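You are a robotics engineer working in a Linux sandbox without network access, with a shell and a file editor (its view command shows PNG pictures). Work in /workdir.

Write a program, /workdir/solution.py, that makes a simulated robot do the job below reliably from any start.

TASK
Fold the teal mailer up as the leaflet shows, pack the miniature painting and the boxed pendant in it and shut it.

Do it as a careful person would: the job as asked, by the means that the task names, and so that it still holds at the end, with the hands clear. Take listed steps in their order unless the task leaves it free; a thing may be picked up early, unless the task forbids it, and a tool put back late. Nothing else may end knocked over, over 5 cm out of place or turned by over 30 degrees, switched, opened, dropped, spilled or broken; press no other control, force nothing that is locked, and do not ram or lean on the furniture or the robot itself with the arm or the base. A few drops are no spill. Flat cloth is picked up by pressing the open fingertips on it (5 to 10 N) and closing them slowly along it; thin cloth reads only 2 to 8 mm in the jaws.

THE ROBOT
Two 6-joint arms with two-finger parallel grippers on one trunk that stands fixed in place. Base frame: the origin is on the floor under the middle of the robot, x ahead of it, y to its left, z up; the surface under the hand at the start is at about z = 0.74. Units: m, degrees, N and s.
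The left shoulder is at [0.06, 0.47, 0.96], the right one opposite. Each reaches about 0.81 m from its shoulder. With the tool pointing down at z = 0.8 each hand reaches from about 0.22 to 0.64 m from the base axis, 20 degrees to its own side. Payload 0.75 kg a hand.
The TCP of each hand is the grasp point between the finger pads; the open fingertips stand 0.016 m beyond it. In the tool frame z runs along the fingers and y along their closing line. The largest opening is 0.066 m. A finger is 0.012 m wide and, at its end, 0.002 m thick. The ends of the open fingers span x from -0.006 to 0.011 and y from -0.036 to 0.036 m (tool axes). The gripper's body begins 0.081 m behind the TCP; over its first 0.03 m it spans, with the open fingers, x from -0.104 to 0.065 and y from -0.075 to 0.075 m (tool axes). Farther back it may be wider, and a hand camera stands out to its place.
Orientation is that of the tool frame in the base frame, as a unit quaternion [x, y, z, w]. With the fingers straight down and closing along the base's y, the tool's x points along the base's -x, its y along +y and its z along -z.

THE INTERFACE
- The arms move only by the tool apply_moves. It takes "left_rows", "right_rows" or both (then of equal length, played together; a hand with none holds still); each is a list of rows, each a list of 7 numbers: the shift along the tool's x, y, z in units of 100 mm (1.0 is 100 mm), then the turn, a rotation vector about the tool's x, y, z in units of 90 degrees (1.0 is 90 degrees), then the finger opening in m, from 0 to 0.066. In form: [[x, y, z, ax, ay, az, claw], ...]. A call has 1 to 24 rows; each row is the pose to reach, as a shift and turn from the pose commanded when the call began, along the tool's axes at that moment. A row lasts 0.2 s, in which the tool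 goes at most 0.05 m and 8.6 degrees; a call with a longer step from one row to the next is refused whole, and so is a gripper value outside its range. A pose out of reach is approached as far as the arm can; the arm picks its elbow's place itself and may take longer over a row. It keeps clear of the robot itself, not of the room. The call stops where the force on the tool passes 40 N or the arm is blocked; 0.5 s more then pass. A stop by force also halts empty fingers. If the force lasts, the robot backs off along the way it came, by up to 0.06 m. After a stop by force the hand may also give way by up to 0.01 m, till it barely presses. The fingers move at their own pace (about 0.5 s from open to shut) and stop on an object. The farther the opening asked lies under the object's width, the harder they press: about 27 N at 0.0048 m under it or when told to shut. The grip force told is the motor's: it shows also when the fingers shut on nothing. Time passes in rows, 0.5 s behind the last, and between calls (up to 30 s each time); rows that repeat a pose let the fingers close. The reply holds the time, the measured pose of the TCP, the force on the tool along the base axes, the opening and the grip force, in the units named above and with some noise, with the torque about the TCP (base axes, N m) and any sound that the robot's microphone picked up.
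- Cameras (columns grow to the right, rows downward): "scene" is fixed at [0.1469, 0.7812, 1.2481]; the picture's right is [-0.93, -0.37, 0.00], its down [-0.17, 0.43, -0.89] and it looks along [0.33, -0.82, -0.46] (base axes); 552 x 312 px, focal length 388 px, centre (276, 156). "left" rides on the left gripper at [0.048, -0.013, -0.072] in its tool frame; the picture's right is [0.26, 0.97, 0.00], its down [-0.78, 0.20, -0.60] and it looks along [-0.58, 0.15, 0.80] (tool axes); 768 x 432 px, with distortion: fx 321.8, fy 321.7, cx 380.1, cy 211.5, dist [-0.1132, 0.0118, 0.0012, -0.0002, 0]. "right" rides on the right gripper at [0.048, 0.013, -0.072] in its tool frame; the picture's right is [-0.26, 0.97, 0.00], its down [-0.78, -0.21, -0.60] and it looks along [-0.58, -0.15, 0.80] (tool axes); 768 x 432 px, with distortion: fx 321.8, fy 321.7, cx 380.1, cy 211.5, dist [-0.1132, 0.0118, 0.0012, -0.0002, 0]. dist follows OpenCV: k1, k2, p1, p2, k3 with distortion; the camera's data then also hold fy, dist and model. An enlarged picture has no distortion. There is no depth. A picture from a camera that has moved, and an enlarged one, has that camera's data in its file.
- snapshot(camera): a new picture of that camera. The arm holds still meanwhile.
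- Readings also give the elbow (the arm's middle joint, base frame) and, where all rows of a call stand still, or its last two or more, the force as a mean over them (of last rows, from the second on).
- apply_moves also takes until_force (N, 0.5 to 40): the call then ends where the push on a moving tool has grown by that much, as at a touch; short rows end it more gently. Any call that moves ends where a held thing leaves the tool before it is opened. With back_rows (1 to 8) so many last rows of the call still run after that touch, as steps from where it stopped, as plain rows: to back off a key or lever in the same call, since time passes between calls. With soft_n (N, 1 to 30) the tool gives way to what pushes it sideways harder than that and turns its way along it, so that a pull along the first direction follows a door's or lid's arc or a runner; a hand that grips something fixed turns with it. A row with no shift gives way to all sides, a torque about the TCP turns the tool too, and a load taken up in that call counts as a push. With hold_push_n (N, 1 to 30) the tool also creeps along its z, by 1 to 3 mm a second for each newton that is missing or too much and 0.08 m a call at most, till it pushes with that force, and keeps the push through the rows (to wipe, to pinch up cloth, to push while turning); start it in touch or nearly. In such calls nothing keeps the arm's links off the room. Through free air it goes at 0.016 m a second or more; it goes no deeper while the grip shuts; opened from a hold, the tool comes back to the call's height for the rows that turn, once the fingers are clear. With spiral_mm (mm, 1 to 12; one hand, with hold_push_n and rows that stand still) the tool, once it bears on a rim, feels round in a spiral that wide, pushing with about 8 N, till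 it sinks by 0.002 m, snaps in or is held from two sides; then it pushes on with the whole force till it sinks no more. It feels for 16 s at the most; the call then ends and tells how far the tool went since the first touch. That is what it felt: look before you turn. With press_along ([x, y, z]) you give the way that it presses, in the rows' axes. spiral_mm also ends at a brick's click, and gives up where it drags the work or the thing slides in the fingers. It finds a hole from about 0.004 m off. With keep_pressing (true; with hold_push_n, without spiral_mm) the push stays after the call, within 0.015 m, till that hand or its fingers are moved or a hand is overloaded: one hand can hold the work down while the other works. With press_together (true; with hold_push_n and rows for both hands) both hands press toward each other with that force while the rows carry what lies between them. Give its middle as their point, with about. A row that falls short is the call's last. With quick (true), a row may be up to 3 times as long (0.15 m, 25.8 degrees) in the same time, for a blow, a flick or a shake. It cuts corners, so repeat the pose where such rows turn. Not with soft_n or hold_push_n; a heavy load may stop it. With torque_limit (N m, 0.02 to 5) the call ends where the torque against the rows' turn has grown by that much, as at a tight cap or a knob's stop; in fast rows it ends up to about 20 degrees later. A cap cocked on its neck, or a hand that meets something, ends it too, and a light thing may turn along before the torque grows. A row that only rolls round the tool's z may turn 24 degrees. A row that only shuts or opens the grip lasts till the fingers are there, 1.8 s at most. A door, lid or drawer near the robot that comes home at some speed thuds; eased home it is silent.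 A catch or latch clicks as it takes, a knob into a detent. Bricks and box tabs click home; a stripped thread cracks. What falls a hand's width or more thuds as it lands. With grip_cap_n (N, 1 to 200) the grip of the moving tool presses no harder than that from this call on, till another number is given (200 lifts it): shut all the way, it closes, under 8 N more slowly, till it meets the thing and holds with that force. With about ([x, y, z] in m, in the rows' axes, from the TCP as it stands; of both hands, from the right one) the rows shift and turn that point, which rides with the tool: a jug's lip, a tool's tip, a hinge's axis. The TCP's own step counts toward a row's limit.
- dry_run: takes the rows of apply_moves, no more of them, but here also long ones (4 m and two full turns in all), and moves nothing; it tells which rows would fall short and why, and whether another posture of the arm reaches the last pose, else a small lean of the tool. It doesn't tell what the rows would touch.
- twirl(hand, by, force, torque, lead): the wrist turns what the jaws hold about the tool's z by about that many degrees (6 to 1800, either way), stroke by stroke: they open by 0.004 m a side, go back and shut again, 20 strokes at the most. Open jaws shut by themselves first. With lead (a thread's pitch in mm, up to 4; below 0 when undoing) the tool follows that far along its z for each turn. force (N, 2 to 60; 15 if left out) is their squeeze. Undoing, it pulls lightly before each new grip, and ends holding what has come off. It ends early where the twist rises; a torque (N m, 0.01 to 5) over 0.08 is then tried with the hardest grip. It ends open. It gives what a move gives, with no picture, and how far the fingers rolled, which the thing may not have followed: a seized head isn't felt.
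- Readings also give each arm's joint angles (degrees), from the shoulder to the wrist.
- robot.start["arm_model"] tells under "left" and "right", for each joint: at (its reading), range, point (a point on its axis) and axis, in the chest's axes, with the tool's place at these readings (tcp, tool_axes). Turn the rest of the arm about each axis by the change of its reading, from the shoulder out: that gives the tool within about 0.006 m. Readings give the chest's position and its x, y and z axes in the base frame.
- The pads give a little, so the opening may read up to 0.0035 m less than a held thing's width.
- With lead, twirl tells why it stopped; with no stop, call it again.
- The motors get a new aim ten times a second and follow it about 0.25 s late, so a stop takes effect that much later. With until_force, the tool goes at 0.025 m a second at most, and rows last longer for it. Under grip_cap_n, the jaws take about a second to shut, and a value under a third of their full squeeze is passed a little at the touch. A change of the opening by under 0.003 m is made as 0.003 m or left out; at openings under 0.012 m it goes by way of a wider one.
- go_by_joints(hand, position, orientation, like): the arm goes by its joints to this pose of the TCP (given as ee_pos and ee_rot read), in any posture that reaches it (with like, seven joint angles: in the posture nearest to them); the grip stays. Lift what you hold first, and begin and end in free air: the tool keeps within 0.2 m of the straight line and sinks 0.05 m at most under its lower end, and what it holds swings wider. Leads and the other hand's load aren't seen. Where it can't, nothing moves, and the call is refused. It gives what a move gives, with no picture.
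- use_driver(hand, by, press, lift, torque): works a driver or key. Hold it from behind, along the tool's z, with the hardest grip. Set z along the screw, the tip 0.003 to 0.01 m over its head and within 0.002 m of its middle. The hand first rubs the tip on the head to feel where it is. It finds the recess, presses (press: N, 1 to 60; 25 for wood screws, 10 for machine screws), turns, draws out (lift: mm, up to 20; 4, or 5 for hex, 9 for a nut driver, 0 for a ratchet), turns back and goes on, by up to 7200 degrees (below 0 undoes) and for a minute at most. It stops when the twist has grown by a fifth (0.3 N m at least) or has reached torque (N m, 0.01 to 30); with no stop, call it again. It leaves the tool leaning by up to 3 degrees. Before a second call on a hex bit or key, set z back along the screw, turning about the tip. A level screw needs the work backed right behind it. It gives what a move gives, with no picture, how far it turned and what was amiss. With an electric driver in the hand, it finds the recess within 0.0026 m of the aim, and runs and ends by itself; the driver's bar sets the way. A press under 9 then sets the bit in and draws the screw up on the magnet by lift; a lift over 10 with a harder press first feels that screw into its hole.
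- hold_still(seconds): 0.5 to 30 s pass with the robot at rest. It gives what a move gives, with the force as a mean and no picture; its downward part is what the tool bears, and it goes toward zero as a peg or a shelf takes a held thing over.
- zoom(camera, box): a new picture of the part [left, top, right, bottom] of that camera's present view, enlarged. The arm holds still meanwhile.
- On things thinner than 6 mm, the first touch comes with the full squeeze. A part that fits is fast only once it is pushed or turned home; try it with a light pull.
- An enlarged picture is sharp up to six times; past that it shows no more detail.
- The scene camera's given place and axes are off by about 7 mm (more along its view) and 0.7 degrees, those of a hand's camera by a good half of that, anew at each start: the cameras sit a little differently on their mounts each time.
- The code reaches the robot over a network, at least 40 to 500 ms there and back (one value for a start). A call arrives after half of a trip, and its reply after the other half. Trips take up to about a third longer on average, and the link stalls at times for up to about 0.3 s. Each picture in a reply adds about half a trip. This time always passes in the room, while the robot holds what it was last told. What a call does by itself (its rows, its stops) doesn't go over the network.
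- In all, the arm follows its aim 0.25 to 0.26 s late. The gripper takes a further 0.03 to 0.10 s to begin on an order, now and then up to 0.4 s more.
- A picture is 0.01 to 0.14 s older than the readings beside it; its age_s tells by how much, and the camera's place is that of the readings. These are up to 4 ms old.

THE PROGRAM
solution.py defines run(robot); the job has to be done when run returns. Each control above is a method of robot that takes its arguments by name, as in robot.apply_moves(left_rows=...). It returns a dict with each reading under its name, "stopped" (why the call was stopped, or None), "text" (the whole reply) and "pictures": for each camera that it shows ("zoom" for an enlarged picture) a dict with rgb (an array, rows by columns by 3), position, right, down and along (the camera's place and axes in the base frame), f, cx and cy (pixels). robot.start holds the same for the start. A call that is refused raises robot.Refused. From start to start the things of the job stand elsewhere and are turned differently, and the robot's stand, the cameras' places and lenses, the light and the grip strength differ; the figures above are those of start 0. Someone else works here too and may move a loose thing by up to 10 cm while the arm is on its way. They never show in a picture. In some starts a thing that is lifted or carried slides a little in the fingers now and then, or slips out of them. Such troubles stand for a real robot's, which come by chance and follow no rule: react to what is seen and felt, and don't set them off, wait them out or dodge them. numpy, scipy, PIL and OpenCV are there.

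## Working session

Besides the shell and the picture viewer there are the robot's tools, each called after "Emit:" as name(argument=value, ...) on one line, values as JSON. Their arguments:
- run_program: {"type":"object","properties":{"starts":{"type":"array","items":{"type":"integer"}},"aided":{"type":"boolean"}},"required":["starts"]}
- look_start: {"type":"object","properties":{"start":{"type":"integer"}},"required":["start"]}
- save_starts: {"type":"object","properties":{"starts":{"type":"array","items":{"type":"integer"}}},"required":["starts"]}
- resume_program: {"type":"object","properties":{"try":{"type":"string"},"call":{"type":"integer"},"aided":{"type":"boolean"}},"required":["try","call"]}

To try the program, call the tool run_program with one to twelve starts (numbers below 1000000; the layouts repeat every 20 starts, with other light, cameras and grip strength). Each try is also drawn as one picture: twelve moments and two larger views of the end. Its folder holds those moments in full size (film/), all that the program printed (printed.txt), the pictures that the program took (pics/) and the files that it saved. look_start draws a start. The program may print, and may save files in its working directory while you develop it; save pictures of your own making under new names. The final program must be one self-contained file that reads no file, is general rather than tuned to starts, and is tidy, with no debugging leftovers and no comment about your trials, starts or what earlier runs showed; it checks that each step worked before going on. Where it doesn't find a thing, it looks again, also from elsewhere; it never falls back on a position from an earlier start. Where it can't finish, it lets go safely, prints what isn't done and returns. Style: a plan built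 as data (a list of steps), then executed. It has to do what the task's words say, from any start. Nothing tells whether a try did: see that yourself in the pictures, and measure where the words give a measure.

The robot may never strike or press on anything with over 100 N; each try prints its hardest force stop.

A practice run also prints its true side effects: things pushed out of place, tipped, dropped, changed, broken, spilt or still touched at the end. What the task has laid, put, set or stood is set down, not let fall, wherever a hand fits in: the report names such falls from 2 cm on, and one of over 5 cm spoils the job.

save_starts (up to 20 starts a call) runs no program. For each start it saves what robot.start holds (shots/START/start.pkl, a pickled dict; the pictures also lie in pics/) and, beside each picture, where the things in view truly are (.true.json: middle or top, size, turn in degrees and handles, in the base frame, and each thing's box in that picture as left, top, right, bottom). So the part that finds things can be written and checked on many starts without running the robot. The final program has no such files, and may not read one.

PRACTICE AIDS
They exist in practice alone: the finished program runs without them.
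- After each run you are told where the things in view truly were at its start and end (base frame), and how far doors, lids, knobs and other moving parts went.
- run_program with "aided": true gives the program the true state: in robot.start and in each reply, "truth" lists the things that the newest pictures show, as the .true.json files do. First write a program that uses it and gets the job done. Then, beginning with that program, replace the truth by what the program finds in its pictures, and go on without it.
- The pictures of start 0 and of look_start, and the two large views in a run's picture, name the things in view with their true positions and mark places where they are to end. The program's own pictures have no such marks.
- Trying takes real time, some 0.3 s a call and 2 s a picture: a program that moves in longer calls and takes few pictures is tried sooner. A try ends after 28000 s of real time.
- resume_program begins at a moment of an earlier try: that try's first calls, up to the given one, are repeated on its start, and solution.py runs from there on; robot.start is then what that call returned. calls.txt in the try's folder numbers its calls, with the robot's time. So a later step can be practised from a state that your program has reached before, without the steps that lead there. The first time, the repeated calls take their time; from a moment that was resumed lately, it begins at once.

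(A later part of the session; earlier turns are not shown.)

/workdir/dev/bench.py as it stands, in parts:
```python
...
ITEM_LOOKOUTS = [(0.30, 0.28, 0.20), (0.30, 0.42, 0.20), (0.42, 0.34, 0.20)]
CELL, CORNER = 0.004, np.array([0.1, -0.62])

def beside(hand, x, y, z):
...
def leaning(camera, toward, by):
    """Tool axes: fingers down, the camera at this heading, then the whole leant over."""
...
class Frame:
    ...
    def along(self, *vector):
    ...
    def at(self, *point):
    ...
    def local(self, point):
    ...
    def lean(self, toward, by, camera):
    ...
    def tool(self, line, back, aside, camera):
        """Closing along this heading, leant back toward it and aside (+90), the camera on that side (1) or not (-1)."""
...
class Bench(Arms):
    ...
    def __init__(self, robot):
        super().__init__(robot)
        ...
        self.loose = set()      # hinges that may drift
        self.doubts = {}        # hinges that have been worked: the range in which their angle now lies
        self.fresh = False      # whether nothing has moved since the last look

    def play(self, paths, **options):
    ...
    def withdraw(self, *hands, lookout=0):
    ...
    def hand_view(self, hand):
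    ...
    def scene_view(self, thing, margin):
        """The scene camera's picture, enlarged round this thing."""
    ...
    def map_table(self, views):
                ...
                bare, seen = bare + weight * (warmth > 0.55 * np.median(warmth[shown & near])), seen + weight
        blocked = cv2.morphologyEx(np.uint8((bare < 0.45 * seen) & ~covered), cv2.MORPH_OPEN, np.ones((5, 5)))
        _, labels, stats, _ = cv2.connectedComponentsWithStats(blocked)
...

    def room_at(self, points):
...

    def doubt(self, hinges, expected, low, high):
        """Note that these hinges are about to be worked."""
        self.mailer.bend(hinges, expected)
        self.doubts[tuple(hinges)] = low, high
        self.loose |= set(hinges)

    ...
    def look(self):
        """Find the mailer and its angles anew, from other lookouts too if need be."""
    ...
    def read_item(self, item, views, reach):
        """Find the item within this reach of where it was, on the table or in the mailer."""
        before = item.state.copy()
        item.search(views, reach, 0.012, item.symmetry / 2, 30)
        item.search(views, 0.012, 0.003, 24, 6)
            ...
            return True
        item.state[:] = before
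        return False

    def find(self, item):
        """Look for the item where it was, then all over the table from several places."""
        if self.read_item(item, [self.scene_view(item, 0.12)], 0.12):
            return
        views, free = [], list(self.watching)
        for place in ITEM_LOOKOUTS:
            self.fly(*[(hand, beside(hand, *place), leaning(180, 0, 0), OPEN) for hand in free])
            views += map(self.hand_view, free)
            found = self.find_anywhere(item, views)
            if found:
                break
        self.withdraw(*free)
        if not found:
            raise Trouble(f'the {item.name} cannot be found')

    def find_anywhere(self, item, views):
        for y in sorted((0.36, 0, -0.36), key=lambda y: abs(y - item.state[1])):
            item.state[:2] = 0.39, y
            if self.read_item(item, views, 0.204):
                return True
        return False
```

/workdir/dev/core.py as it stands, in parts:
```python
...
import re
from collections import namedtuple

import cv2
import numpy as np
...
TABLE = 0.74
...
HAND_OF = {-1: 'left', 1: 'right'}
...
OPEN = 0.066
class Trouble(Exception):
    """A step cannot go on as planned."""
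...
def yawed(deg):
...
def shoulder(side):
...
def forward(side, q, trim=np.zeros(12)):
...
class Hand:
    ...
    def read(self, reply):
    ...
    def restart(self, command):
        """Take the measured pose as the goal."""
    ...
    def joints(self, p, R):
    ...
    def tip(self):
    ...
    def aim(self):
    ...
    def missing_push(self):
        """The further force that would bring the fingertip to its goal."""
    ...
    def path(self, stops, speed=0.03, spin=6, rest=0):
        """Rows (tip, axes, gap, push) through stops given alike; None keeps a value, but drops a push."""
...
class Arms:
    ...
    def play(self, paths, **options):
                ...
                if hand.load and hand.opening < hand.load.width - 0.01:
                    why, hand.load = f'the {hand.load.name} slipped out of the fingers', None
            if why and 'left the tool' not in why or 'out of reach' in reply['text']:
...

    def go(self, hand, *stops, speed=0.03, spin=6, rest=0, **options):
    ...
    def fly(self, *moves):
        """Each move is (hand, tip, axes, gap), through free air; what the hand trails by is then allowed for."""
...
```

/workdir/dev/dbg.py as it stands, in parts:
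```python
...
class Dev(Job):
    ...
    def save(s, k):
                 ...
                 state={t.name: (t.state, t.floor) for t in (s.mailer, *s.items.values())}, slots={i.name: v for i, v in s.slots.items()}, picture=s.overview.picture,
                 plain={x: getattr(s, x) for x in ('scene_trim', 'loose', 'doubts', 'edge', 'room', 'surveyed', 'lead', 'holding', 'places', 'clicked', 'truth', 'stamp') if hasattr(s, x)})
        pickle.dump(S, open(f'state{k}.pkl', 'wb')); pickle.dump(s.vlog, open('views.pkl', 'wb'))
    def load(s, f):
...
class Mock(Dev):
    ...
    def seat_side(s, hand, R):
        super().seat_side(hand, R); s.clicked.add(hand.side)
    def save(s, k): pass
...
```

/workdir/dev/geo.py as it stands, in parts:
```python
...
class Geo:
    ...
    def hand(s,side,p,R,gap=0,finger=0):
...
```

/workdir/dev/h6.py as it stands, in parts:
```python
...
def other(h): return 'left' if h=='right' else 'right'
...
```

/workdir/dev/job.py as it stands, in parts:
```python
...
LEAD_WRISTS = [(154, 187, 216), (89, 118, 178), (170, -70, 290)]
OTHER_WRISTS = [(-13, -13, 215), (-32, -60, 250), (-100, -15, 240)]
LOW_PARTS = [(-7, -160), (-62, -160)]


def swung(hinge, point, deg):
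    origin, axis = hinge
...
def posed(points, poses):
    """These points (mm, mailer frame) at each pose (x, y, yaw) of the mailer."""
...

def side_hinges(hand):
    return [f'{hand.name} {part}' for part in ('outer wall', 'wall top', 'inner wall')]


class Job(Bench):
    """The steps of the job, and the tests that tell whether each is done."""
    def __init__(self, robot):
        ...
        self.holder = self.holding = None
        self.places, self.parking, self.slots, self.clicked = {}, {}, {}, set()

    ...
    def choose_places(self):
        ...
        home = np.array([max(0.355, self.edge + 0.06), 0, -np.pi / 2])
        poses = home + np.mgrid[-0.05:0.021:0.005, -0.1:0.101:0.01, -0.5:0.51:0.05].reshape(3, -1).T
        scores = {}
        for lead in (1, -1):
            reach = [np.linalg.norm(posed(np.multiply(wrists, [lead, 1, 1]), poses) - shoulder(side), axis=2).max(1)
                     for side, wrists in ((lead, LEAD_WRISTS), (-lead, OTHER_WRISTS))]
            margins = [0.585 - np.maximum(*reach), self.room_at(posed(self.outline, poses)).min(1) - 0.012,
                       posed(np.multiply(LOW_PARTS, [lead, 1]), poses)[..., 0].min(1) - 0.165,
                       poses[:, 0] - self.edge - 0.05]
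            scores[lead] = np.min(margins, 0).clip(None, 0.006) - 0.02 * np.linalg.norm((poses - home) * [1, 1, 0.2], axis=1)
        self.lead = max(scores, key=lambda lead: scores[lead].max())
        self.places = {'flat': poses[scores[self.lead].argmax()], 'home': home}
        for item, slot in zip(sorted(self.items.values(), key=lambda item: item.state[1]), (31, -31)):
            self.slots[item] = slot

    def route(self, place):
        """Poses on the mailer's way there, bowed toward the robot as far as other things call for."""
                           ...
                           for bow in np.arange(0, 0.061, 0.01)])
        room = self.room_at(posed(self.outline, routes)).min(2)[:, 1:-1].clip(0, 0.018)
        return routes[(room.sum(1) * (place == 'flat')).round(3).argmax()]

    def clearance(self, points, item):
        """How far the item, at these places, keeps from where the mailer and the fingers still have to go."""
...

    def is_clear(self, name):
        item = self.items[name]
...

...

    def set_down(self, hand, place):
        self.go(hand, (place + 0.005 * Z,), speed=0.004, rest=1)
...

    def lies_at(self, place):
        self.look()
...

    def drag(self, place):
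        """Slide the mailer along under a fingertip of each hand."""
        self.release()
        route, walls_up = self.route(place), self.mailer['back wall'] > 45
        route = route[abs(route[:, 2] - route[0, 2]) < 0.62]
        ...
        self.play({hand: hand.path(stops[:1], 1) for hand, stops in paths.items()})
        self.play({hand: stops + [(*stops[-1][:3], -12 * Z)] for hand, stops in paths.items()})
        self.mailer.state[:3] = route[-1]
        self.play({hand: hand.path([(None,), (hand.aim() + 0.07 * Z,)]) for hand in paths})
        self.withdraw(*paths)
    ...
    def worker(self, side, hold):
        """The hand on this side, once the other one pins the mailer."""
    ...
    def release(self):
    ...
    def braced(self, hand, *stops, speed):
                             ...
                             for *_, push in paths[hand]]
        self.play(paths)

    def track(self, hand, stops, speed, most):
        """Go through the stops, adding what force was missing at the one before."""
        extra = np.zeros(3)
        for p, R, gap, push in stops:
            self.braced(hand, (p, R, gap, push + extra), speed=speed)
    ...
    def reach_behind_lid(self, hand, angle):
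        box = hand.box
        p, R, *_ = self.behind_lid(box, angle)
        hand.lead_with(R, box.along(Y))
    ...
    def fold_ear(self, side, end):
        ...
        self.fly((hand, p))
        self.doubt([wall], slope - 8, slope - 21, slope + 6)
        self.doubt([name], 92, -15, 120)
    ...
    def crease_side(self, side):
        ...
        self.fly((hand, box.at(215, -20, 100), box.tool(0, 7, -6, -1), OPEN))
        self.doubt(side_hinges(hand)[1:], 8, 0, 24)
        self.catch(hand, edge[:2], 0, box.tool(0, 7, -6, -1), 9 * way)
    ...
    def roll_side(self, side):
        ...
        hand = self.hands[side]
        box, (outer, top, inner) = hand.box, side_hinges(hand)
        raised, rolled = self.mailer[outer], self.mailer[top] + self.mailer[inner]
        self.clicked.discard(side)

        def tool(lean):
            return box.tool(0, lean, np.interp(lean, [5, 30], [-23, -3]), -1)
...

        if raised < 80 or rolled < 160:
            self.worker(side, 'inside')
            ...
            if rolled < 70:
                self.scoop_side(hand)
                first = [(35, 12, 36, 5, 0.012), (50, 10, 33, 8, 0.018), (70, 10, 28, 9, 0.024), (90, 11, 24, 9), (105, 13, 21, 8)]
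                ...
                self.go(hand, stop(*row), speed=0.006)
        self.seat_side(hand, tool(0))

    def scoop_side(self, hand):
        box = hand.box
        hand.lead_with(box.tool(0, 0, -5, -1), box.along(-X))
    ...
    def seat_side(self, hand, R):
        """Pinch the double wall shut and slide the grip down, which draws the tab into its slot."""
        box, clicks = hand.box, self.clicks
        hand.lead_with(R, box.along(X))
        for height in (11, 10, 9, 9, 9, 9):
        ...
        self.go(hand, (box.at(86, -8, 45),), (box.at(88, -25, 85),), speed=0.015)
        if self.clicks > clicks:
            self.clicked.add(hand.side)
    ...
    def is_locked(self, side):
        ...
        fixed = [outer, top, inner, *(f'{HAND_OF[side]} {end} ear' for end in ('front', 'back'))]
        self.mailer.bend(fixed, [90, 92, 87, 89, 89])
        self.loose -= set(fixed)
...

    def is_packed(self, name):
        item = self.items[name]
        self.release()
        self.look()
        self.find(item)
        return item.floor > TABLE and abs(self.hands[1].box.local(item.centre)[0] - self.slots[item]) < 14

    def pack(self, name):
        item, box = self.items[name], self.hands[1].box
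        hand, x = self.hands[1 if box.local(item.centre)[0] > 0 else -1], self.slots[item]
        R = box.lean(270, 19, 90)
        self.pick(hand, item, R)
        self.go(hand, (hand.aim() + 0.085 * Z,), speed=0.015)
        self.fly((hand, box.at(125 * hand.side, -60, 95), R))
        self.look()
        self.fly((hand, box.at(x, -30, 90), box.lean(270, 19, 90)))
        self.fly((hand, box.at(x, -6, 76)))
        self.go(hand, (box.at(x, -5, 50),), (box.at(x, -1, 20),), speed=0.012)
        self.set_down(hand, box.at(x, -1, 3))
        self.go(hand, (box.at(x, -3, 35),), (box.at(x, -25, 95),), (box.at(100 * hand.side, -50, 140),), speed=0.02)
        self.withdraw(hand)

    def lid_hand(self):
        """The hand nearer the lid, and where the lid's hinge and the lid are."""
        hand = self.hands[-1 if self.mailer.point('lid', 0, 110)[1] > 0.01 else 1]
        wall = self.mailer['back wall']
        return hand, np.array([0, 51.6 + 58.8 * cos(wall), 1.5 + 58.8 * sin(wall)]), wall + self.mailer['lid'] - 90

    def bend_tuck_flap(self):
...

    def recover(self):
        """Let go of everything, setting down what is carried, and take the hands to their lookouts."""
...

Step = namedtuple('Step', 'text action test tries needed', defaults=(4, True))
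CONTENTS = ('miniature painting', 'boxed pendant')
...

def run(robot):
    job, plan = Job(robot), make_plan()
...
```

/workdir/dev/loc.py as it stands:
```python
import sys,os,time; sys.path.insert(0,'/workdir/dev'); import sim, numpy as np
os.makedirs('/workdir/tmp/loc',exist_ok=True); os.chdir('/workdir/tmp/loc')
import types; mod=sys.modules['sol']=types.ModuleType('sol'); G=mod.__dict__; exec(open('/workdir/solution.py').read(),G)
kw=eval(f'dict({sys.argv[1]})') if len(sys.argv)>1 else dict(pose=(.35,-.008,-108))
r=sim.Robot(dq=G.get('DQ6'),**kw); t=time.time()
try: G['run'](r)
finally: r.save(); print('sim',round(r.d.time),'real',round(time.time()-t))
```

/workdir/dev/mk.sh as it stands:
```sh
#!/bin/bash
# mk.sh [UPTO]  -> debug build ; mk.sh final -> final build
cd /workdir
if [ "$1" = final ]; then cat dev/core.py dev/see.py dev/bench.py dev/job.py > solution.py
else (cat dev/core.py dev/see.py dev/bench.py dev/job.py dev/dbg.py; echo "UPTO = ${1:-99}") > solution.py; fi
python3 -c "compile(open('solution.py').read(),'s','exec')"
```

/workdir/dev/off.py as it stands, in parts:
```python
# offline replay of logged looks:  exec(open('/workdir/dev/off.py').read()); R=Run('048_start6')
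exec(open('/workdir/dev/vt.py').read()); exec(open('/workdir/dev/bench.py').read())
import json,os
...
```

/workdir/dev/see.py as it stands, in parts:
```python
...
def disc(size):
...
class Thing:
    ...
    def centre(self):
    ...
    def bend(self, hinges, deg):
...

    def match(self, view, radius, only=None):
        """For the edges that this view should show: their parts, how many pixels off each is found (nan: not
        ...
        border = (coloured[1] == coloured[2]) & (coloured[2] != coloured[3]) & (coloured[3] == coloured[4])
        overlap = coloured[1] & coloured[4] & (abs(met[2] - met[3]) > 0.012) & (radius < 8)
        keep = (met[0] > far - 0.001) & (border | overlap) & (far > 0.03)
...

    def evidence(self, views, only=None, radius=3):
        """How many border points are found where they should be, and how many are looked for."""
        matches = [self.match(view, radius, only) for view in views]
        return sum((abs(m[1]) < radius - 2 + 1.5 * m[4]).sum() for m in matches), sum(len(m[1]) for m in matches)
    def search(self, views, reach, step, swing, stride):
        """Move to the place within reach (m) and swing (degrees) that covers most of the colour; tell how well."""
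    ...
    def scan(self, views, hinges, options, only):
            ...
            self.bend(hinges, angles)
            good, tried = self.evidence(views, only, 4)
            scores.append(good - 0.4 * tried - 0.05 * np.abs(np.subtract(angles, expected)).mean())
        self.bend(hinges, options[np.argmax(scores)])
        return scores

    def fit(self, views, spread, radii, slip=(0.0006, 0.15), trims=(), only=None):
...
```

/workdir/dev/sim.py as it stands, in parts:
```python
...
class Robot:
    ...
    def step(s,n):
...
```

```bash
cd /workdir; for s in 0 17 6; do echo == $s; awk '/ACT roll/{c++} c>=1 && c<=2' runs/048_start$s/log.txt | grep -n "click\|g[0-9] \|g4[0-9] \|LOOK\|g1[01] " | cut -c1-170 | tail -n +11 | head -24; done; grep -rn "heard" runs/044*/printed.txt runs/045*/printed.txt runs/046*/printed.txt | head
```

```text
== 0
20: 351   711   mv  r [190. -15. 130.] e[0.8 1.5 0.5] g0 [361 -4 -90] 
24: 356   723   mv  l [90. -4. 11.] e[-4.6  2.2  8.3] g8 [363 -7 -89 TILT 1] liw=110 lwt=70
25: 357   725   mv  l [85. -2. 13.] e[1.  0.6 1.6] g9 f[  0.   0. -10.] [362 -5 -89] liw=102 lwt=79
26: 358   727   mv  l [86. -1. 15.] e[ 2.6  0.  -5.4] g40 [362 -5 -89] 
27: 359   728   mv  l [ 88. -25.  85.] e[ 1.  -0.7  0.4] g40 [362 -5 -89] 
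29: 364   737 LOOK True ['166/167', '187/246', '230/254'] [361.8  -4.9 -89.2] low=88 lwt=76 liw=78 off [-0.2  0.1 -0.2] lfe 95/90 lbe 97/90 liw 78/101 rfe 98/93 rbe 93/89
31: 366   746   mv  r [190. -15. 130.] e[ 1.6 -1.3 -0.2] g0 [362 -5 -89] 
32: 367   748   mv  r [ 56. -14.  90.] e[ 0.2 -0.3  1.7] g0 [362 -5 -89] 
33: 369   748 LOOK True ['168/169', '194/243'] [362.5  -6.4 -88.9]  off [ 0.5 -1.4  0.1] lfe 95/90 liw 78/101 rfe 100/93 rbe 92/89
34: 370   750   mv  r [ 46. -10.  12.] e[-0.   1.6  1.1] g0 [362 -5 -89] 
35: 371   751   mv  r [ 46. -10.   3.] e[-2.2  2.1  1. ] g0 [362 -5 -89] 
36: 372   753   mv  r [ 46. -10.   3.] e[-2.2  2.3 -1. ] g0 f[  0.   0. -22.] [362 -5 -89] 
37: 374   753 LOOK True ['171/175', '158/228'] [362.9  -6.3 -89. ]  off [ 0.9 -1.3  0. ] lfe 95/89 liw 78/101 rfe 100/93 rbe 93/89
42: 379   768   mv  r [190. -15. 130.] e[-0.2  1.3 -3. ] g0 [363 -5 -90] 
46: 384   780   mv  l [90. -4. 11.] e[-3.   0.3  6. ] g8 [362 -7 -89] 
47: 385   781 NOTE ['heard: click']
48: 385   781   mv  l [87. -4. 11.] e[0.8 0.5 2.3] g9 f[  0.   0. -10.] [362 -6 -89] bw=88 fw=88 liw=98 lwt=83
49: 386   783   mv  l [88. -3. 13.] e[ 3.6 -1.  -6.9] g40 [362 -12 -88] 
50: 387   785   mv  l [ 88. -25.  85.] e[ 0.8 -0.2 -1.2] g40 [362 -12 -88] 
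52: 392   793 LOOK True ['120/120', '239/247', '275/287'] [362.3 -10.9 -88.1] low=90 lwt=70 liw=72 off [ 0.3  1.1 -0.1] lfe 95/89 lbe 98/89 lwt 70/82 liw 72/97 rfe 101/93
== 17
19: 349   716   mv  r [190. -15. 130.] e[-2.3  0.1 -0.8] g0 [364 -1 -91] 
23: 354   728   mv  l [90. -4. 11.] e[-0.8 -0.   3.7] g8 [365 2 -90] liw=112 lwt=68
24: 355   730 NOTE ['heard: click']
25: 355   730   mv  l [89. -4.  9.] e[ 0.4 -0.2 -0.3] g9 f[  0.   0. -10.] [365 3 -90] bw=88 fw=86 liw=98 lwt=83
26: 356   732   mv  l [90. -4.  8.] e[ 2.1  1.9 -1.2] g40 [366 -5 -90] fw=88
27: 357   734   mv  l [ 88. -25.  85.] e[ 2.1 -1.2 -1.9] g40 [364 -4 -89] 
29: 362   742 LOOK True ['206/229', '281/289', '264/276'] [368.   -3.7 -89.3] low=90 lwt=66 liw=65 off [ 4.   0.3 -0.3] lfe 93/89 lbe 99/89!! low 39/90!! lwt 66/82 liw 65
31: 364   751   mv  r [190. -15. 130.] e[ 0.9 -1.  -1. ] g0 [364 -4 -89] 
32: 365   752   mv  r [ 56. -14.  90.] e[ 0.8 -1.  -0.4] g0 [364 -4 -89] 
33: 367   752 LOOK True ['186/214', '285/293'] [368.5  -4.4 -89.2]  off [ 4.5 -0.4 -0.2] lfe 93/89 lwt 68/82 liw 65/97 rfe 99/93
34: 368   755   mv  r [ 46. -10.  12.] e[-0.2  2.5  1.2] g0 [364 -4 -89] 
35: 369   756   mv  r [ 46. -10.   3.] e[-3.7  2.3  2.7] g0 [364 -4 -89] 
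36: 370   758   mv  r [ 46. -10.   3.] e[-2.8  1.9  0. ] g0 f[  0.   0. -22.] [364 -4 -89] 
37: 372   758 LOOK True ['173/201', '244/272'] [368.8  -4.5 -89.2]  off [ 4.8 -0.5 -0.2] lfe 93/89 liw 65/97 rfe 99/93
42: 377   774   mv  r [190. -15. 130.] e[-1.9  2.5 -1.5] g0 [365 -5 -90] 
46: 382   785   mv  l [90. -4. 11.] e[-1.5  1.6  4.2] g8 [366 -2 -89] 
47: 383   787   mv  l [88. -2.  9.] e[-1.2  2.8  0.7] g9 f[  0.   0. -10.] [368 -3 -89] 
48: 384   789   mv  l [87.  0. 10.] e[ 0.7  2.9 -1.7] g40 [370 -11 -89] 
49: 385   791   mv  l [ 88. -25.  85.] e[ 2.5  1.  -1.1] g40 [370 -11 -89] 
51: 390   799 LOOK True ['210/236', '284/295', '270/288'] [373.5 -10.3 -89.2] low=88 lwt=79 liw=82 off [ 3.5  0.7 -0.2] lfe 93/89 lwt 79/82 liw 82/97 rfe 99/93
== 6
19: 356   670   mv  r [190. -15. 130.] e[ 2.1  0.4 -4.1] g0 [358 1 -91] 
23: 361   681   mv  l [90. -4. 11.] e[-1.1  1.8  4.8] g8 [359 4 -91] liw=110 lwt=70
24: 362   682   mv  l [89. -2. 10.] e[-0.2  0.3  5.6] g8 f[  0.   0. -10.] [359 4 -91] liw=108 lwt=72
25: 363   684 NOTE ['heard: click']
26: 363   684   mv  l [89. -2. 15.] e[ 4.5  0.2 -8.1] g40 [359 0 -91] bw=88 fw=88 liw=94 lwt=85
27: 364   686   mv  l [ 88. -25.  85.] e[ 2.3 -1.5 -1.7] g40 [359 0 -91] 
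29: 369   694 LOOK True ['273/279', '250/258', '284/299'] [358.4  -0.7 -90.1] low=90 lwt=74 liw=76 off [-0.6 -0.7  0.9] lbe 96/89 lwt 74/85 liw 76/94 rfe 96/91
31: 371   702   mv  r [190. -15. 130.] e[-0.9  1.5  1.2] g0 [359 0 -91] 
32: 372   704   mv  r [ 56. -14.  90.] e[ 1.4 -0.5  0.6] g0 [359 0 -91] 
33: 374   704 LOOK True ['277/282', '249/259'] [359.1  -1.9 -90. ]  off [ 0.1 -1.9  1. ] lwt 74/85 liw 76/94 rfe 97/91
34: 375   705   mv  r [ 46. -10.  12.] e[ 1.4 -0.8 -1.1] g0 [359 0 -91] 
35: 376   706   mv  r [ 46. -10.   3.] e[-1.1  0.9  0.8] g0 [359 0 -91] 
36: 377   708   mv  r [ 46. -10.   3.] e[-1.9  1.6  0.4] g0 f[  0.   0. -22.] [359 1 -91] 
37: 379   708 LOOK True ['216/242', '196/225'] [360.   -1.3 -90.1]  off [ 1.  -2.3  0.9] liw 76/94 rfe 97/91 rbe 95/92
42: 384   723   mv  r [190. -15. 130.] e[ 1.2 -0.4 -2.2] g0 [360 0 -91] 
46: 389   734   mv  l [90. -4. 11.] e[-4.5  1.9  7.3] g8 [361 0 -90 TILT 1] 
47: 390   736   mv  l [85. -2. 12.] e[0.6 0.2 0.8] g9 f[  0.   0. -10.] [360 1 -91] 
48: 391   738   mv  l [86. -2. 13.] e[ 3.2 -0.5 -5.9] g40 [359 2 -91] 
49: 392   739   mv  l [ 88. -25.  85.] e[ 1.8  1.1 -0.9] g40 [359 2 -91] 
51: 397   747 LOOK True ['271/277', '246/255', '283/299'] [358.8   1.2 -90.4] low=90 lwt=74 liw=76 off [-0.2 -0.8  0.6] lbe 96/89 lwt 74/84 liw 76/95 rfe 97/91
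runs/044_start6/printed.txt:29:NOTE ['heard: click']
```

```bash
cd /workdir; cp -r dev tmp/dev_048; python3 - <<'E'
import re
def sub(f, a, b, n=1):
    s=open(f).read(); assert s.count(a)>=1, (f,a); assert n==0 or s.count(a)==n, (f,a,s.count(a)); open(f,'w').write(s.replace(a,b))
S,B,J,C='dev/see.py','dev/bench.py','dev/job.py','dev/core.py'
sub(S,"        self.bend(hinges, options[np.argmax(scores)])\n        return scores\n","        self.bend(hinges, options[np.argmax(scores)])\n")
sub(S,"    def match(self, view, radius, only=None):","    def match(self, view, radius, only=None, overlaps=True):")
sub(S,"> 0.012) & (radius < 8)","> 0.012) & (overlaps and radius < 8)")
sub(S,"    def evidence(self, views, only=None, radius=3):","    def evidence(self, views, only=None, radius=3, overlaps=False):")
sub(S,"self.match(view, radius, only) for view in views]","self.match(view, radius, only, overlaps) for view in views]")
sub(S,"self.evidence(views, only, 4)","self.evidence(views, only, 4, overlaps=True)")
sub(B,"the range in which their angle now lies","the angles that they may now have")
sub(B,'''    def doubt(self, hinges, expected, low, high):
        """Note that these hinges are about to be worked."""
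        self.mailer.bend(hinges, expected)
        self.doubts[tuple(hinges)] = low, high''','''    def doubt(self, hinges, expected, options):
        """Note that these hinges are about to be worked, and at which angles they may end."""
        self.mailer.bend(hinges, expected)
        self.doubts[tuple(hinges)] = options''')
sub(B,"cv2.MORPH_OPEN, np.ones((5, 5)))","cv2.MORPH_OPEN, disc(15))")
sub(B,"        before = item.state.copy()\n        item.search(views, reach","        before = item.state.copy(), item.floor\n        item.search(views, reach")
sub(B,"        item.state[:] = before\n        return False","        item.state[:], item.floor = before\n        return False")
s=open(B).read(); i=s.index("    def find(self, item):"); j=s.index("    def find_anywhere")
s=s[:i]+'''    def find(self, item):
        """Look for the item where it was, then all over the table from several places, then in the mailer."""
        before = item.state.copy()
        if self.read_item(item, [self.scene_view(item, 0.12)], 0.12):
            if np.linalg.norm(item.state[:2] - before[:2]) < 0.02:
                item.state[:] = before
            return
        views, free = [], list(self.watching)
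        for place in ITEM_LOOKOUTS:
            self.fly(*[(hand, beside(hand, *place), leaning(180, 0, 0), OPEN) for hand in free])
            views += map(self.hand_view, free)
            found = self.find_anywhere(item, views)
            if found:
                break
        self.withdraw(*free)
        if not found and self.mailer['back wall'] > 45:
            self.fly((free[0], free[0].box.at(125, -60, 120), free[0].box.lean(*REACHING_IN)))
            found = self.peek(free[0], item)
        if not found:
            raise Trouble(f'the {item.name} cannot be found')

    def peek(self, hand, item):
        """Look into the mailer from above; tell whether the item is there."""
        self.fly((hand, hand.box.at(20, -35, 110), hand.box.lean(*REACHING_IN), OPEN))
        item.state[:2] = self.mailer.state[:2]
        found = self.read_item(item, [self.hand_view(hand)], 0.06)
        self.fly((hand, hand.box.at(100, -50, 140)))
        self.withdraw(hand)
        return found

'''+s[j:]
s=s.replace("CELL, CORNER =","REACHING_IN = (270, 19, 90)\nCELL, CORNER =")
open(B,'w').write(s)

# doubts
s=open(J).read()
def rng(m): return f"{m[1]}, range({m[2]}, {int(m[3])+1}, 3))"
s=re.sub(r"(self\.doubt\(\[[^\]]*\], [^,]+), (-?\d+), (\d+)\)",rng,s)
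s=s.replace("slope - 8, slope - 21, slope + 6)","slope - 8, slope + np.arange(-21, 7, 3))").replace("side_hinges(hand)[1:], 8, 0, 24)","side_hinges(hand)[1:], 8, np.arange(0, 25, 1.5))")
open(J,'w').write(s)
sub(C,"from collections import namedtuple\n","from collections import namedtuple\nfrom contextlib import suppress\n")
sub(C,"                    why, hand.load = f'the {hand.load.name} slipped out of the fingers', None","                    hand.load.state[:2] = hand.tip()[:2]\n                    why, hand.load = f'the {hand.load.name} slipped out of the fingers', None")
E
grep -n "self.doubt" dev/job.py
```

```text
279:        self.doubt(['front wall'], 7, range(0, 31, 3))
305:        self.doubt(['front wall'], 83, range(0, 106, 3))
334:        self.doubt(['back wall'], 3, range(0, 25, 3))
348:        self.doubt(['back wall'], 30, range(0, 61, 3))
361:        self.doubt(['back wall'], 81, range(0, 106, 3))
375:        self.doubt(['front wall'], 84, range(60, 97, 3))
384:        self.doubt(['back wall'], 82, range(60, 97, 3))
408:        self.doubt([wall], slope - 8, slope + np.arange(-21, 7, 3))
409:        self.doubt([name], 92, range(-15, 121, 3))
420:        self.doubt(side_hinges(hand)[1:], 8, np.arange(0, 25, 1.5))
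446:        self.doubt([outer], 90, range(0, 100, 3))
447:        self.doubt([top, inner], 89, range(0, 94, 3))
529:        self.doubt([name], 94, range(0, 121, 3))
579:        self.doubt(['lid'], self.mailer['lid'], range(-9, 16, 3))
580:        self.doubt(['tuck flap'], 47, range(0, 91, 3))
618:        self.doubt(['lid'], 91, range(-6, 97, 3))
619:        self.doubt(['tuck flap'], 88, range(20, 117, 3))
```

```bash
cd /workdir; cat > tmp/ed.py <<'E'
def sub(f, a, b, n=1):
    s=open(f).read(); assert s.count(a)>=1, (f,a); assert n==0 or s.count(a)==n, (f,a,s.count(a)); open(f,'w').write(s.replace(a,b))
def rep(f, start, end, new):
    s=open(f).read(); i=s.index(start); j=s.index(end,i+1); open(f,'w').write(s[:i]+new+s[j:])
S,B,J,C,D='dev/see.py','dev/bench.py','dev/job.py','dev/core.py','dev/dbg.py'
E
python3 - <<'E'
exec(open('tmp/ed.py').read())
sub(J,"self.places, self.parking, self.slots, self.clicked = {}, {}, {}, set()","self.places, self.slots, self.clicks_before = {}, {}, {}")
sub(J,"LOW_PARTS = [(-7, -160), (-62, -160)]\n","LOW_PARTS = [(-7, -160), (-62, -160)]\nSTAND = 0.186\nSIDE_ANGLES = [(outer, rolled, rolled) for outer in range(0, 91, 10) for rolled in (8, 25, 45, 60, 75, 89)]\n")
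sub(J,"def side_hinges(hand):","""def squared(R, item):
    \"\"\"By how many degrees these tool axes have to turn to close across the item.\"\"\"
    turned = np.degrees(item.state[2] - np.arctan2(R[1, 1], R[0, 1]))
    return (turned + item.symmetry / 2) % item.symmetry - item.symmetry / 2


def side_hinges(hand):""")
rep(J,"        poses = home + np.mgrid","        self.lead = max(",'''        poses = home + np.mgrid[-0.05:0.021:0.005, -0.1:0.101:0.01, -0.5:0.51:0.05].reshape(3, -1).T
        scores = {}
        for lead in (1, -1):
            reach = [np.linalg.norm(posed(np.multiply(wrists, [lead, 1, 1]), poses) - shoulder(side), axis=2).max(1)
                     for side, wrists in ((lead, LEAD_WRISTS), (-lead, OTHER_WRISTS))]
            p, R = forward(-lead, self.hands[-lead].joints(np.array([0.27, 0, TABLE + 0.02]), leaning(90 * lead, 0, 0)))
            misread = (p - 0.095 * R[:, 2])[0] - 0.27
            margins = [0.585 - np.maximum(*reach), self.room_at(posed(self.outline, poses)).min(1) - 0.008,
                       posed(np.multiply(LOW_PARTS, [lead, 1]), poses)[..., 0].min(1) + misread - STAND - 0.003,
                       poses[:, 0] - self.edge - 0.05]
            scores[lead] = np.min(margins, 0).clip(None, 0.006) - 0.02 * np.linalg.norm((poses - home) * [1, 1, 0.2], axis=1)
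''')
sub(J,".clip(0, 0.018)",".clip(0, 0.024)")
rep(J,"    def is_clear(self, name):","    def set_down(",'''    def is_handy(self, item):
        x, y = item.state[:2]
        return 0.35 < x < 0.48 and 0.22 < abs(y) < 0.5 and abs(squared(leaning(0, 0, 0), item)) < 25

    def lies_ready(self, name):
        item = self.items[name]
        self.look()
        self.find(item)
        return self.is_handy(item) and self.clearance(item.centre[None], item)[0] > 0.006

    def parking_place(self, hand, item):
        spots = np.mgrid[0.36:0.46:0.01, 0.26:0.48:0.01, TABLE:1].reshape(3, -1).T * [1, -hand.side, 1]
        margins = [self.clearance(spots, item) - 0.012, self.room_at(spots) - item.radius, spots[:, 0] - self.edge - 0.055,
                   *(np.linalg.norm(spots - other.centre, axis=1) - 0.11 for other in self.items.values() if other is not item)]
        return spots[(np.min(margins, 0).clip(None, 0.008) - 0.02 * np.linalg.norm(spots - [0.38, 0, TABLE], axis=1)).argmax()]

    def move_aside(self, name):
        item = self.items[name]
        hand = self.hands[-1 if item.state[1] > 0 else 1]
        place = self.parking_place(hand, item)
        R = leaning(180, 0, np.interp(item.state[0], [0.24, 0.31, 0.48, 0.56], [25, 0, 0, -25]))
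        self.pick(hand, item, R)
        self.go(hand, (hand.aim() + 0.012 * Z,), speed=0.006)
        self.fly((hand, place + 0.018 * Z, R))
        self.set_down(hand, place)
        self.go(hand, (place + 0.08 * Z,), speed=0.02)
        self.withdraw(hand)

    def pick(self, hand, item, R):
        """Grip the item with the tool leant as in R, and turned as little from R as will do."""
        def grip():
            return yawed(squared(R, item)) @ R

        hand.finger = 0
        clear_of_lid = hand.box.along(0, -0.035, 0) * (item.floor > TABLE)
        self.fly((hand, item.centre + 0.11 * Z + clear_of_lid, grip(), OPEN))
        for height, leeway in ((0.045, 0.035), (0.03, 0.008)):
            before = item.centre
            if not self.read_item(item, [self.hand_view(hand), self.scene_view(item, 0.1)], 0.12):
                raise Trouble(f'the {item.name} is not under the hand')
            if np.linalg.norm(item.centre - before) > leeway:
                raise Trouble(f'the {item.name} has been moved')
            self.fly((hand, item.centre + height * Z, grip()))
        self.go(hand, (item.centre + 0.006 * Z,), speed=0.008)
        hand.squeeze = 0.02
        self.go(hand, (None, None, item.width), rest=3)
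        if not -0.007 < hand.opening - item.width < 0.003:
            raise Trouble(f'the {item.name} is not in the fingers')
        hand.load, item.floor = item, TABLE

''')
rep(J,"    def lies_at(self, place):","    def drag(",'''    def lies_at(self, place, leeway=0.008):
        self.look()
        off = self.mailer.state[:3] - self.places[place]
        return max(np.hypot(*off[:2]), 0.145 * abs(off[2])) < leeway

''')
sub(J,"route, walls_up = self.route(place), self.mailer['back wall'] > 45","route, walls_up = self.route(place), self.mailer['front wall'] > 3")
sub(J,"        self.play({hand: stops + [(*stops[-1][:3], -12 * Z)] for hand, stops in paths.items()})\n        self.mailer.state[:3] = route[-1]\n        self.play({hand: hand.path([(None,), (hand.aim() + 0.07 * Z,)]) for hand in paths})",
"""        self.play(paths)
        self.mailer.state[:3] = route[-1]
        for _ in range(2):
            self.play({hand: hand.path([(None, None, None, hand.push + np.clip(0.7 * hand.missing_push(), -4, 4) * [1, 1, 0])])
                       for hand in paths})
        self.play({hand: hand.path([(None, None, None, -12 * Z), (None,), (hand.aim() + 0.07 * Z,)]) for hand in paths})""")
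rep(J,"        box, (outer, top, inner) = hand.box, side_hinges(hand)","        def tool(lean):",'''        box, (outer, top, inner) = hand.box, side_hinges(hand)
        rolled, half_rolled = self.is_rolled(side), self.mailer[top] + self.mailer[inner] > 70
        self.clicks_before.setdefault(side, self.clicks)

''')
rep(J,"        if raised < 80 or rolled < 160:","                self.scoop_side(hand)",'''        if not rolled:
            self.worker(side, 'inside')
        self.doubt([outer, top, inner], (90, 89, 89), SIDE_ANGLES)
        if rolled:
            self.release()
            self.fly((hand, box.at(85, -25, 90), tool(0), 0.04))
            self.go(hand, (box.at(85, -8, 45),), (box.at(85, -4, 14),), speed=0.015)
        else:
            if not half_rolled:
''')
sub(J,"        self.seat_side(hand, tool(0))\n","        self.seat_side(hand, tool(0))\n        if self.is_rolled(side):\n            self.press_side(hand)\n")
sub(J,"box, clicks = hand.box, self.clicks\n","box = hand.box\n")
rep(J,"        if self.clicks > clicks:","        self.mailer.bend(fixed",'''        self.withdraw(hand)

    def press_side(self, hand):
        box = hand.box
        self.fly((hand, box.at(110, -30, 100), box.tool(90, -22, 0, -1), 0.0))
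        self.fly((hand, box.at(83, -5, 76)))
        self.go(hand, (box.at(83, -4, 64),), speed=0.004)
        self.go(hand, (None, None, None, -16 * Z), rest=2)
        self.go(hand, (None,), (box.at(86, -20, 85),), (box.at(120, -40, 110),))
        self.withdraw(hand)

    def is_rolled(self, side):
        self.look()
        outer, top, inner = side_hinges(self.hands[side])
        return self.mailer[outer] > 76 and self.mailer[top] + self.mailer[inner] > 116

    def is_locked(self, side):
        """Whether the side stands rolled and its tab was heard to click."""
        if not self.is_rolled(side) or self.clicks <= self.clicks_before.get(side, np.inf):
            return False
        fixed = [*side_hinges(self.hands[side]), *(f'{HAND_OF[side]} {end} ear' for end in ('front', 'back'))]
''')
rep(J,"    def is_packed(self, name):","    def lid_hand(",'''    def is_packed(self, name):
        """Whether the item lies in the mailer and leaves room for what is still to come."""
        item = self.items[name]
        self.release()
        self.look()
        if item.floor == TABLE:
            self.find(item)
        return item.floor > TABLE and (abs(self.hands[1].box.local(item.centre)[0] - self.slots[item]) < 12
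                                       or all(other.floor > TABLE for other in self.items.values()))

    def pack(self, name):
        item, box = self.items[name], self.hands[1].box
        hand, x, outside = self.hands[1 if box.local(item.centre)[0] > 0 else -1], self.slots[item], item.floor == TABLE
        if outside and not self.is_handy(item):
            return self.move_aside(name)
        self.pick(hand, item, box.lean(*REACHING_IN))
        self.go(hand, (hand.aim() + 0.07 * Z,), speed=0.015)
        if outside:
            self.fly((hand, box.at(130 * hand.side, -60, 95), box.lean(*REACHING_IN)))
            self.look()
        self.fly((hand, box.at(x, -30, 90), box.lean(*REACHING_IN)))
        self.fly((hand, box.at(x, -6, 76)))
        self.go(hand, (box.at(x, -5, 50),), (box.at(x, -1, 20),), speed=0.012)
        self.set_down(hand, box.at(x, -1, 3))
        self.go(hand, (box.at(x, -3, 35),), (box.at(x, -25, 95),), speed=0.02)
        self.peek(hand, item)

''')
rep(J,"    def recover(self):","Step = namedtuple",'''    def let_go(self, hand):
        item, hand.finger = hand.load, 0
        hand.gap = item.width if item else max(hand.opening, 0)
        hand.restart(hand.command)
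        if item:
            place = self.parking_place(hand, item)
            self.go(hand, (np.r_[hand.aim()[:2], TABLE + 0.09],), speed=0.015)
            self.fly((hand, place + 0.09 * Z))
            self.go(hand, (place + 0.02 * Z,), speed=0.015)
            self.set_down(hand, place)
        elif hand is not self.holder and hand.gap > 0.0015:
            hand.squeeze = 0.0
            self.go(hand, (None, None, min(OPEN, hand.gap + 0.03)), rest=2, grip_cap_n=200)

    def back_off(self, hand):
        back = hand.aim() - 0.07 * hand.goal[1][:, 2]
        back[0] = max(back[0], min(hand.aim()[0], 0.3))
        self.go(hand, (back,), (np.maximum(back, [0.28, -1, TABLE + 0.1]),), speed=0.012)

    def recover(self):
        """Let go of everything, setting down what is carried, and take the hands to their lookouts."""
        for hand in sorted(set(self.hands.values()) - self.watching, key=lambda hand: hand is self.holder):
            for move in (self.let_go, self.back_off):
                with suppress(Trouble):
                    move(hand)
            if hand.load:
                raise Trouble(f'the {hand.load.name} cannot be set down')
            self.withdraw(hand)
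        self.holder = None

    def carry_out(self, step):
        """Work at a step till its test is met; tell whether it is."""
        for attempt in range(step.tries + 1):
            try:
                if set(self.hands.values()) - self.watching - {self.holder} and self.surveyed:
                    self.recover()
                if step.test[0](self, *step.test[1:]):
                    return True
                if attempt == step.tries:
                    break
                if step.place and not self.lies_at(step.place, 0.022):
                    self.drag(step.place)
                step.action[0](self, *step.action[1:])
            except (Trouble, self.robot.Refused) as trouble:
                print(f'{step.text}: {trouble}')
        return False


''')
rep(J,"Step = namedtuple","def run(robot):",'''Step = namedtuple('Step', 'text action test place tries needed', defaults=(None, 5, True))
CONTENTS = ('miniature painting', 'boxed pendant')


def make_plan():
    def fold(text, action, hinge, least, place=None, **more):
        return Step(text, action, (Job.is_bent, hinge, least), place, **more)

    clear_away = [Step(f'move the {name} out of the way', (Job.move_aside, name), (Job.lies_ready, name)) for name in CONTENTS]
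    plan = [Step('find the things', (Job.survey,), (lambda job: job.surveyed,)),
            *clear_away,
            Step('lay the mailer straight', (Job.drag, 'flat'), (Job.lies_at, 'flat'), tries=7, needed=False),
            fold('crease the front wall', (Job.crease_front_wall,), 'front wall', 3.5, 'flat'),
            fold('fold the front wall up', (Job.fold_front_wall,), 'front wall', 74, 'flat'),
            Step('crease the back wall', (Job.crease_back_wall,), (Job.is_lifted, 'lid', 0, 197, 3), 'flat'),
            fold('lift the back wall', (Job.lift_back_wall,), 'back wall', 18, 'flat'),
            fold('fold the back wall up', (Job.fold_back_wall,), 'back wall', 72, 'flat'),
            Step('draw the mailer to the middle', (Job.drag, 'home'), (Job.lies_at, 'home'), tries=3, needed=False)]
    plan += [fold(f'fold the {HAND_OF[side]} {end} ear in', (Job.fold_ear, side, end), f'{HAND_OF[side]} {end} ear', 76, 'home')
             for side in (1, -1) for end in ('back', 'front')]
    plan += clear_away
    for side in (-1, 1):
        word = HAND_OF[side]
        plan += [fold('set the front wall upright', (Job.straighten_front_wall, side), 'front wall', 80, tries=2, needed=False),
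                 fold('set the back wall upright', (Job.straighten_back_wall, side), 'back wall', 79, tries=2, needed=False),
                 Step(f'crease the {word} side', (Job.crease_side, side), (Job.is_lifted, f'{word} inner wall', side * 211, 0, 10)),
                 Step(f'roll the {word} side in', (Job.roll_side, side), (Job.is_locked, side), tries=6)]
    plan += [fold(f'fold the {HAND_OF[side]} lid wing', (Job.fold_wing, side), f'{HAND_OF[side]} lid wing', 84) for side in (1, -1)]
    plan += [Step(f'pack the {name}', (Job.pack, name), (Job.is_packed, name), tries=7) for name in CONTENTS]
    return plan + [fold('bend the tuck flap', (Job.bend_tuck_flap,), 'tuck flap', 35),
                   Step('shut the lid', (Job.shut_lid,), (Job.is_shut,))]


''')
sub(D,"'clicked'","'clicks_before', 'clicks'")
sub(D,"super().seat_side(hand, R); s.clicked.add(hand.side)","super().seat_side(hand, R); s.clicks += 1")
E
dev/mk.sh; FROM=1 TO=30 timeout 550 python3 dev/loc.py "pose=(.35,-.008,-108)" 2>&1 | cut -c1-250 | tail -70
```

```text
1 {'flat': array([355.,   0., -90.]), 'home': array([355.,   0., -90.])}
1 find the things True x1 [350 -8 -108] 
     touch [] near [] 
2 move the miniature painting out of the way True x0 [350 -8 -108] 
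     touch [] near [] 
3 move the boxed pendant out of the way True x0 [350 -8 -108] 
     touch [] near [] 
4 lay the mailer straight True x1 [356 -1 -92] 
     touch ['r:right outer wall', 'l:left outer wall'] near [] 
5 crease the front wall True x1 [356 -0 -92] fw=11
     touch ['r:base', 'l:table', 'l:front wall'] near [] 
6 fold the front wall up True x1 [356 -1 -92] fw=77
     touch ['r:base', 'l:front wall'] near ['left cam|right rail 19'] 
7 crease the back wall True x1 [356 -1 -92] bw=2 fw=77
     touch ['r:base', 'l:base', 'r:table', 'r:right lid wing'] near [] 
8 lift the back wall True x1 [356 -1 -92] bw=31 fw=77
     touch ['l:base', 'r:table', 'r:right lid wing'] near [] 
9 fold the back wall up False x5 [332 -3 -102] bw=69 fw=77 l=21
     touch ['l:base', 'l:left outer wall', 'r:right lid wing', 'r:lid', 'r:tuck flap', 'r:right outer wall'] near ['right cam|tuck flap 4', 'right rail|stand 7', 'right cam|lid 8', 'right cam|stand 8', 'right cam|right lid wing 9'] {'r -q4': -2.69}
step 9, 523 s, real 67 s; fold the back wall up x5 False
sim 523 real 67
```

```bash
cd /workdir; (FROM=9 TO=32 timeout 560 python3 dev/loc.py "pose=(.345,.02,-80),angles={'front wall':84,'back wall':82}" 2>&1 | cut -c1-250 | tail -70)
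```

```text
1 {'flat': array([355.,   0., -90.]), 'home': array([355.,   0., -90.])}
1 find the things True x1 [345 20 -80] bw=81 fw=84
     touch [] near [] 
10 draw the mailer to the middle True x1 [356 -1 -89] bw=81 fw=84
     touch ['r:right outer wall', 'l:left outer wall'] near ['left d405|left lid wing 14', 'right d405|right lid wing 15'] {'l -q4': -16.81}
11 fold the right back ear in True x1 [356 -1 -89] bw=81 fw=84 rbe=92
     touch ['l:base', 'r:right back ear'] near ['left cam|lid 10', 'right cam|right front ear 10', 'left cam|left lid wing 10', 'right cam|front wall 12', 'right d405|right lid wing 15'] 
12 fold the right front ear in True x1 [356 -1 -89] bw=81 fw=84 rbe=92 rfe=89
     touch ['l:base', 'r:right front ear'] near ['right rail|right lid wing 4', 'right d405|right inner wall 16', 'left cam|left lid wing 18', 'left cam|lid 18', 'right d405|table 19'] 
13 fold the left back ear in True x1 [356 -1 -89] bw=82 fw=84 lbe=92 rbe=92 rfe=89
     touch ['l:base', 'r:base', 'l:left back ear'] near ['right cam|lid 10', 'left cam|left front ear 10', 'right cam|right lid wing 10', 'left cam|front wall 12', 'left d405|left lid wing 15'] 
14 fold the left front ear in True x1 [356 -0 -90] bw=82 fw=84 lbe=92 lfe=89 rbe=92 rfe=89
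     touch ['r:base', 'l:left front ear'] near ['left rail|left lid wing 4', 'left d405|left inner wall 16', 'right cam|right lid wing 17', 'right cam|lid 18', 'left d405|table 20'] 
15 move the miniature painting out of the way True x0 [356 -0 -90] bw=82 fw=84 lbe=92 lfe=89 rbe=92 rfe=89
     touch [] near [] 
16 move the boxed pendant out of the way True x0 [356 -0 -90] bw=82 fw=84 lbe=92 lfe=89 rbe=92 rfe=89
     touch [] near [] 
17 set the front wall upright True x0 [356 -0 -90] bw=82 fw=84 lbe=92 lfe=89 rbe=92 rfe=89
     touch [] near [] 
18 set the back wall upright True x0 [356 -0 -90] bw=82 fw=84 lbe=92 lfe=89 rbe=92 rfe=89
     touch [] near [] 
19 crease the left side True x1 [356 -0 -90] bw=82 fw=84 lbe=92 lfe=89 liw=13 rbe=92 rfe=89
     touch ['r:base', 'l:table', 'l:left inner wall'] near ['right cam|right lid wing 17', 'right cam|lid 18'] 
20 roll the left side in True x1 [360 3 -89] bw=83 fw=84 lbe=89 lfe=89 liw=82 low=88 lwt=82 rbe=91 rfe=88
     touch ['r:base', 'l:left inner wall', 'l:left outer wall', 'l:base', 'l:left wall top'] near ['left rail|right rail 5', 'left cam|front wall 6', 'left d405|tuck flap 6', 'left cam|left front ear 9', 'left cam|left outer wall 9'] 
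21 set the front wall upright True x0 [360 3 -89] bw=83 fw=84 lbe=89 lfe=89 liw=82 low=88 lwt=82 rbe=91 rfe=88
     touch [] near [] 
22 set the back wall upright True x0 [360 3 -89] bw=83 fw=84 lbe=89 lfe=89 liw=82 low=88 lwt=82 rbe=91 rfe=88
     touch [] near [] 
23 crease the right side True x1 [360 3 -89] bw=83 fw=84 lbe=89 lfe=89 liw=82 low=88 lwt=82 rbe=91 rfe=88 riw=13
     touch ['l:base', 'r:table', 'r:right inner wall'] near ['left cam|left lid wing 16', 'left cam|lid 16', 'left cam|left wall top 16', 'left cam|left inner wall 18', 'left cam|left outer wall 19'] 
24 roll the right side in True x1 [362 -2 -89] bw=84 fw=85 lbe=89 lfe=89 liw=82 low=88 lwt=82 rbe=89 rfe=89 riw=82 row=88 rwt=82
     touch ['l:base', 'r:right inner wall', 'r:right outer wall', 'r:right wall top', 'r:base'] near ['left rail|right rail 5', 'right cam|front wall 6', 'right d405|tuck flap 7', 'right cam|right front ear 9', 'right cam|right outer wall 9'] 
25 fold the right lid wing False x5 [346 -11 -104] bw=82 fw=84 lbe=89 lfe=89 liw=82 low=88 lwt=82 rbe=89 rfe=89 riw=82 row=88 rwt=82
     touch ['l:base', 'r:right lid wing', 'r:lid', 'l:front wall'] near ['left cam|lid -0', 'right rail|right lid wing -0', 'right d405|right lid wing 15'] 
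step 25, 503 s, real 51 s; fold the right lid wing x5 False | >", line 247, in go
  File "<string>", line 1609, in play
  File "<string>", line 627, in play
  File "<string>", line 228, in play
  File "<string>", line 1590, in call
  File "/workdir/dev/sim.py", line 133, in apply_moves
    if np.linalg.norm(p1-p0)>.0501 or np.degrees(Rot.from_matrix(R0.T@R1).magnitude())>8.61: raise Refused('step too long')
                                                                                             ^^^^^^^^^^^^^^^^^^^^^^^^^^^^^^
sim.Refused: step too long

sim 503 real 51
```

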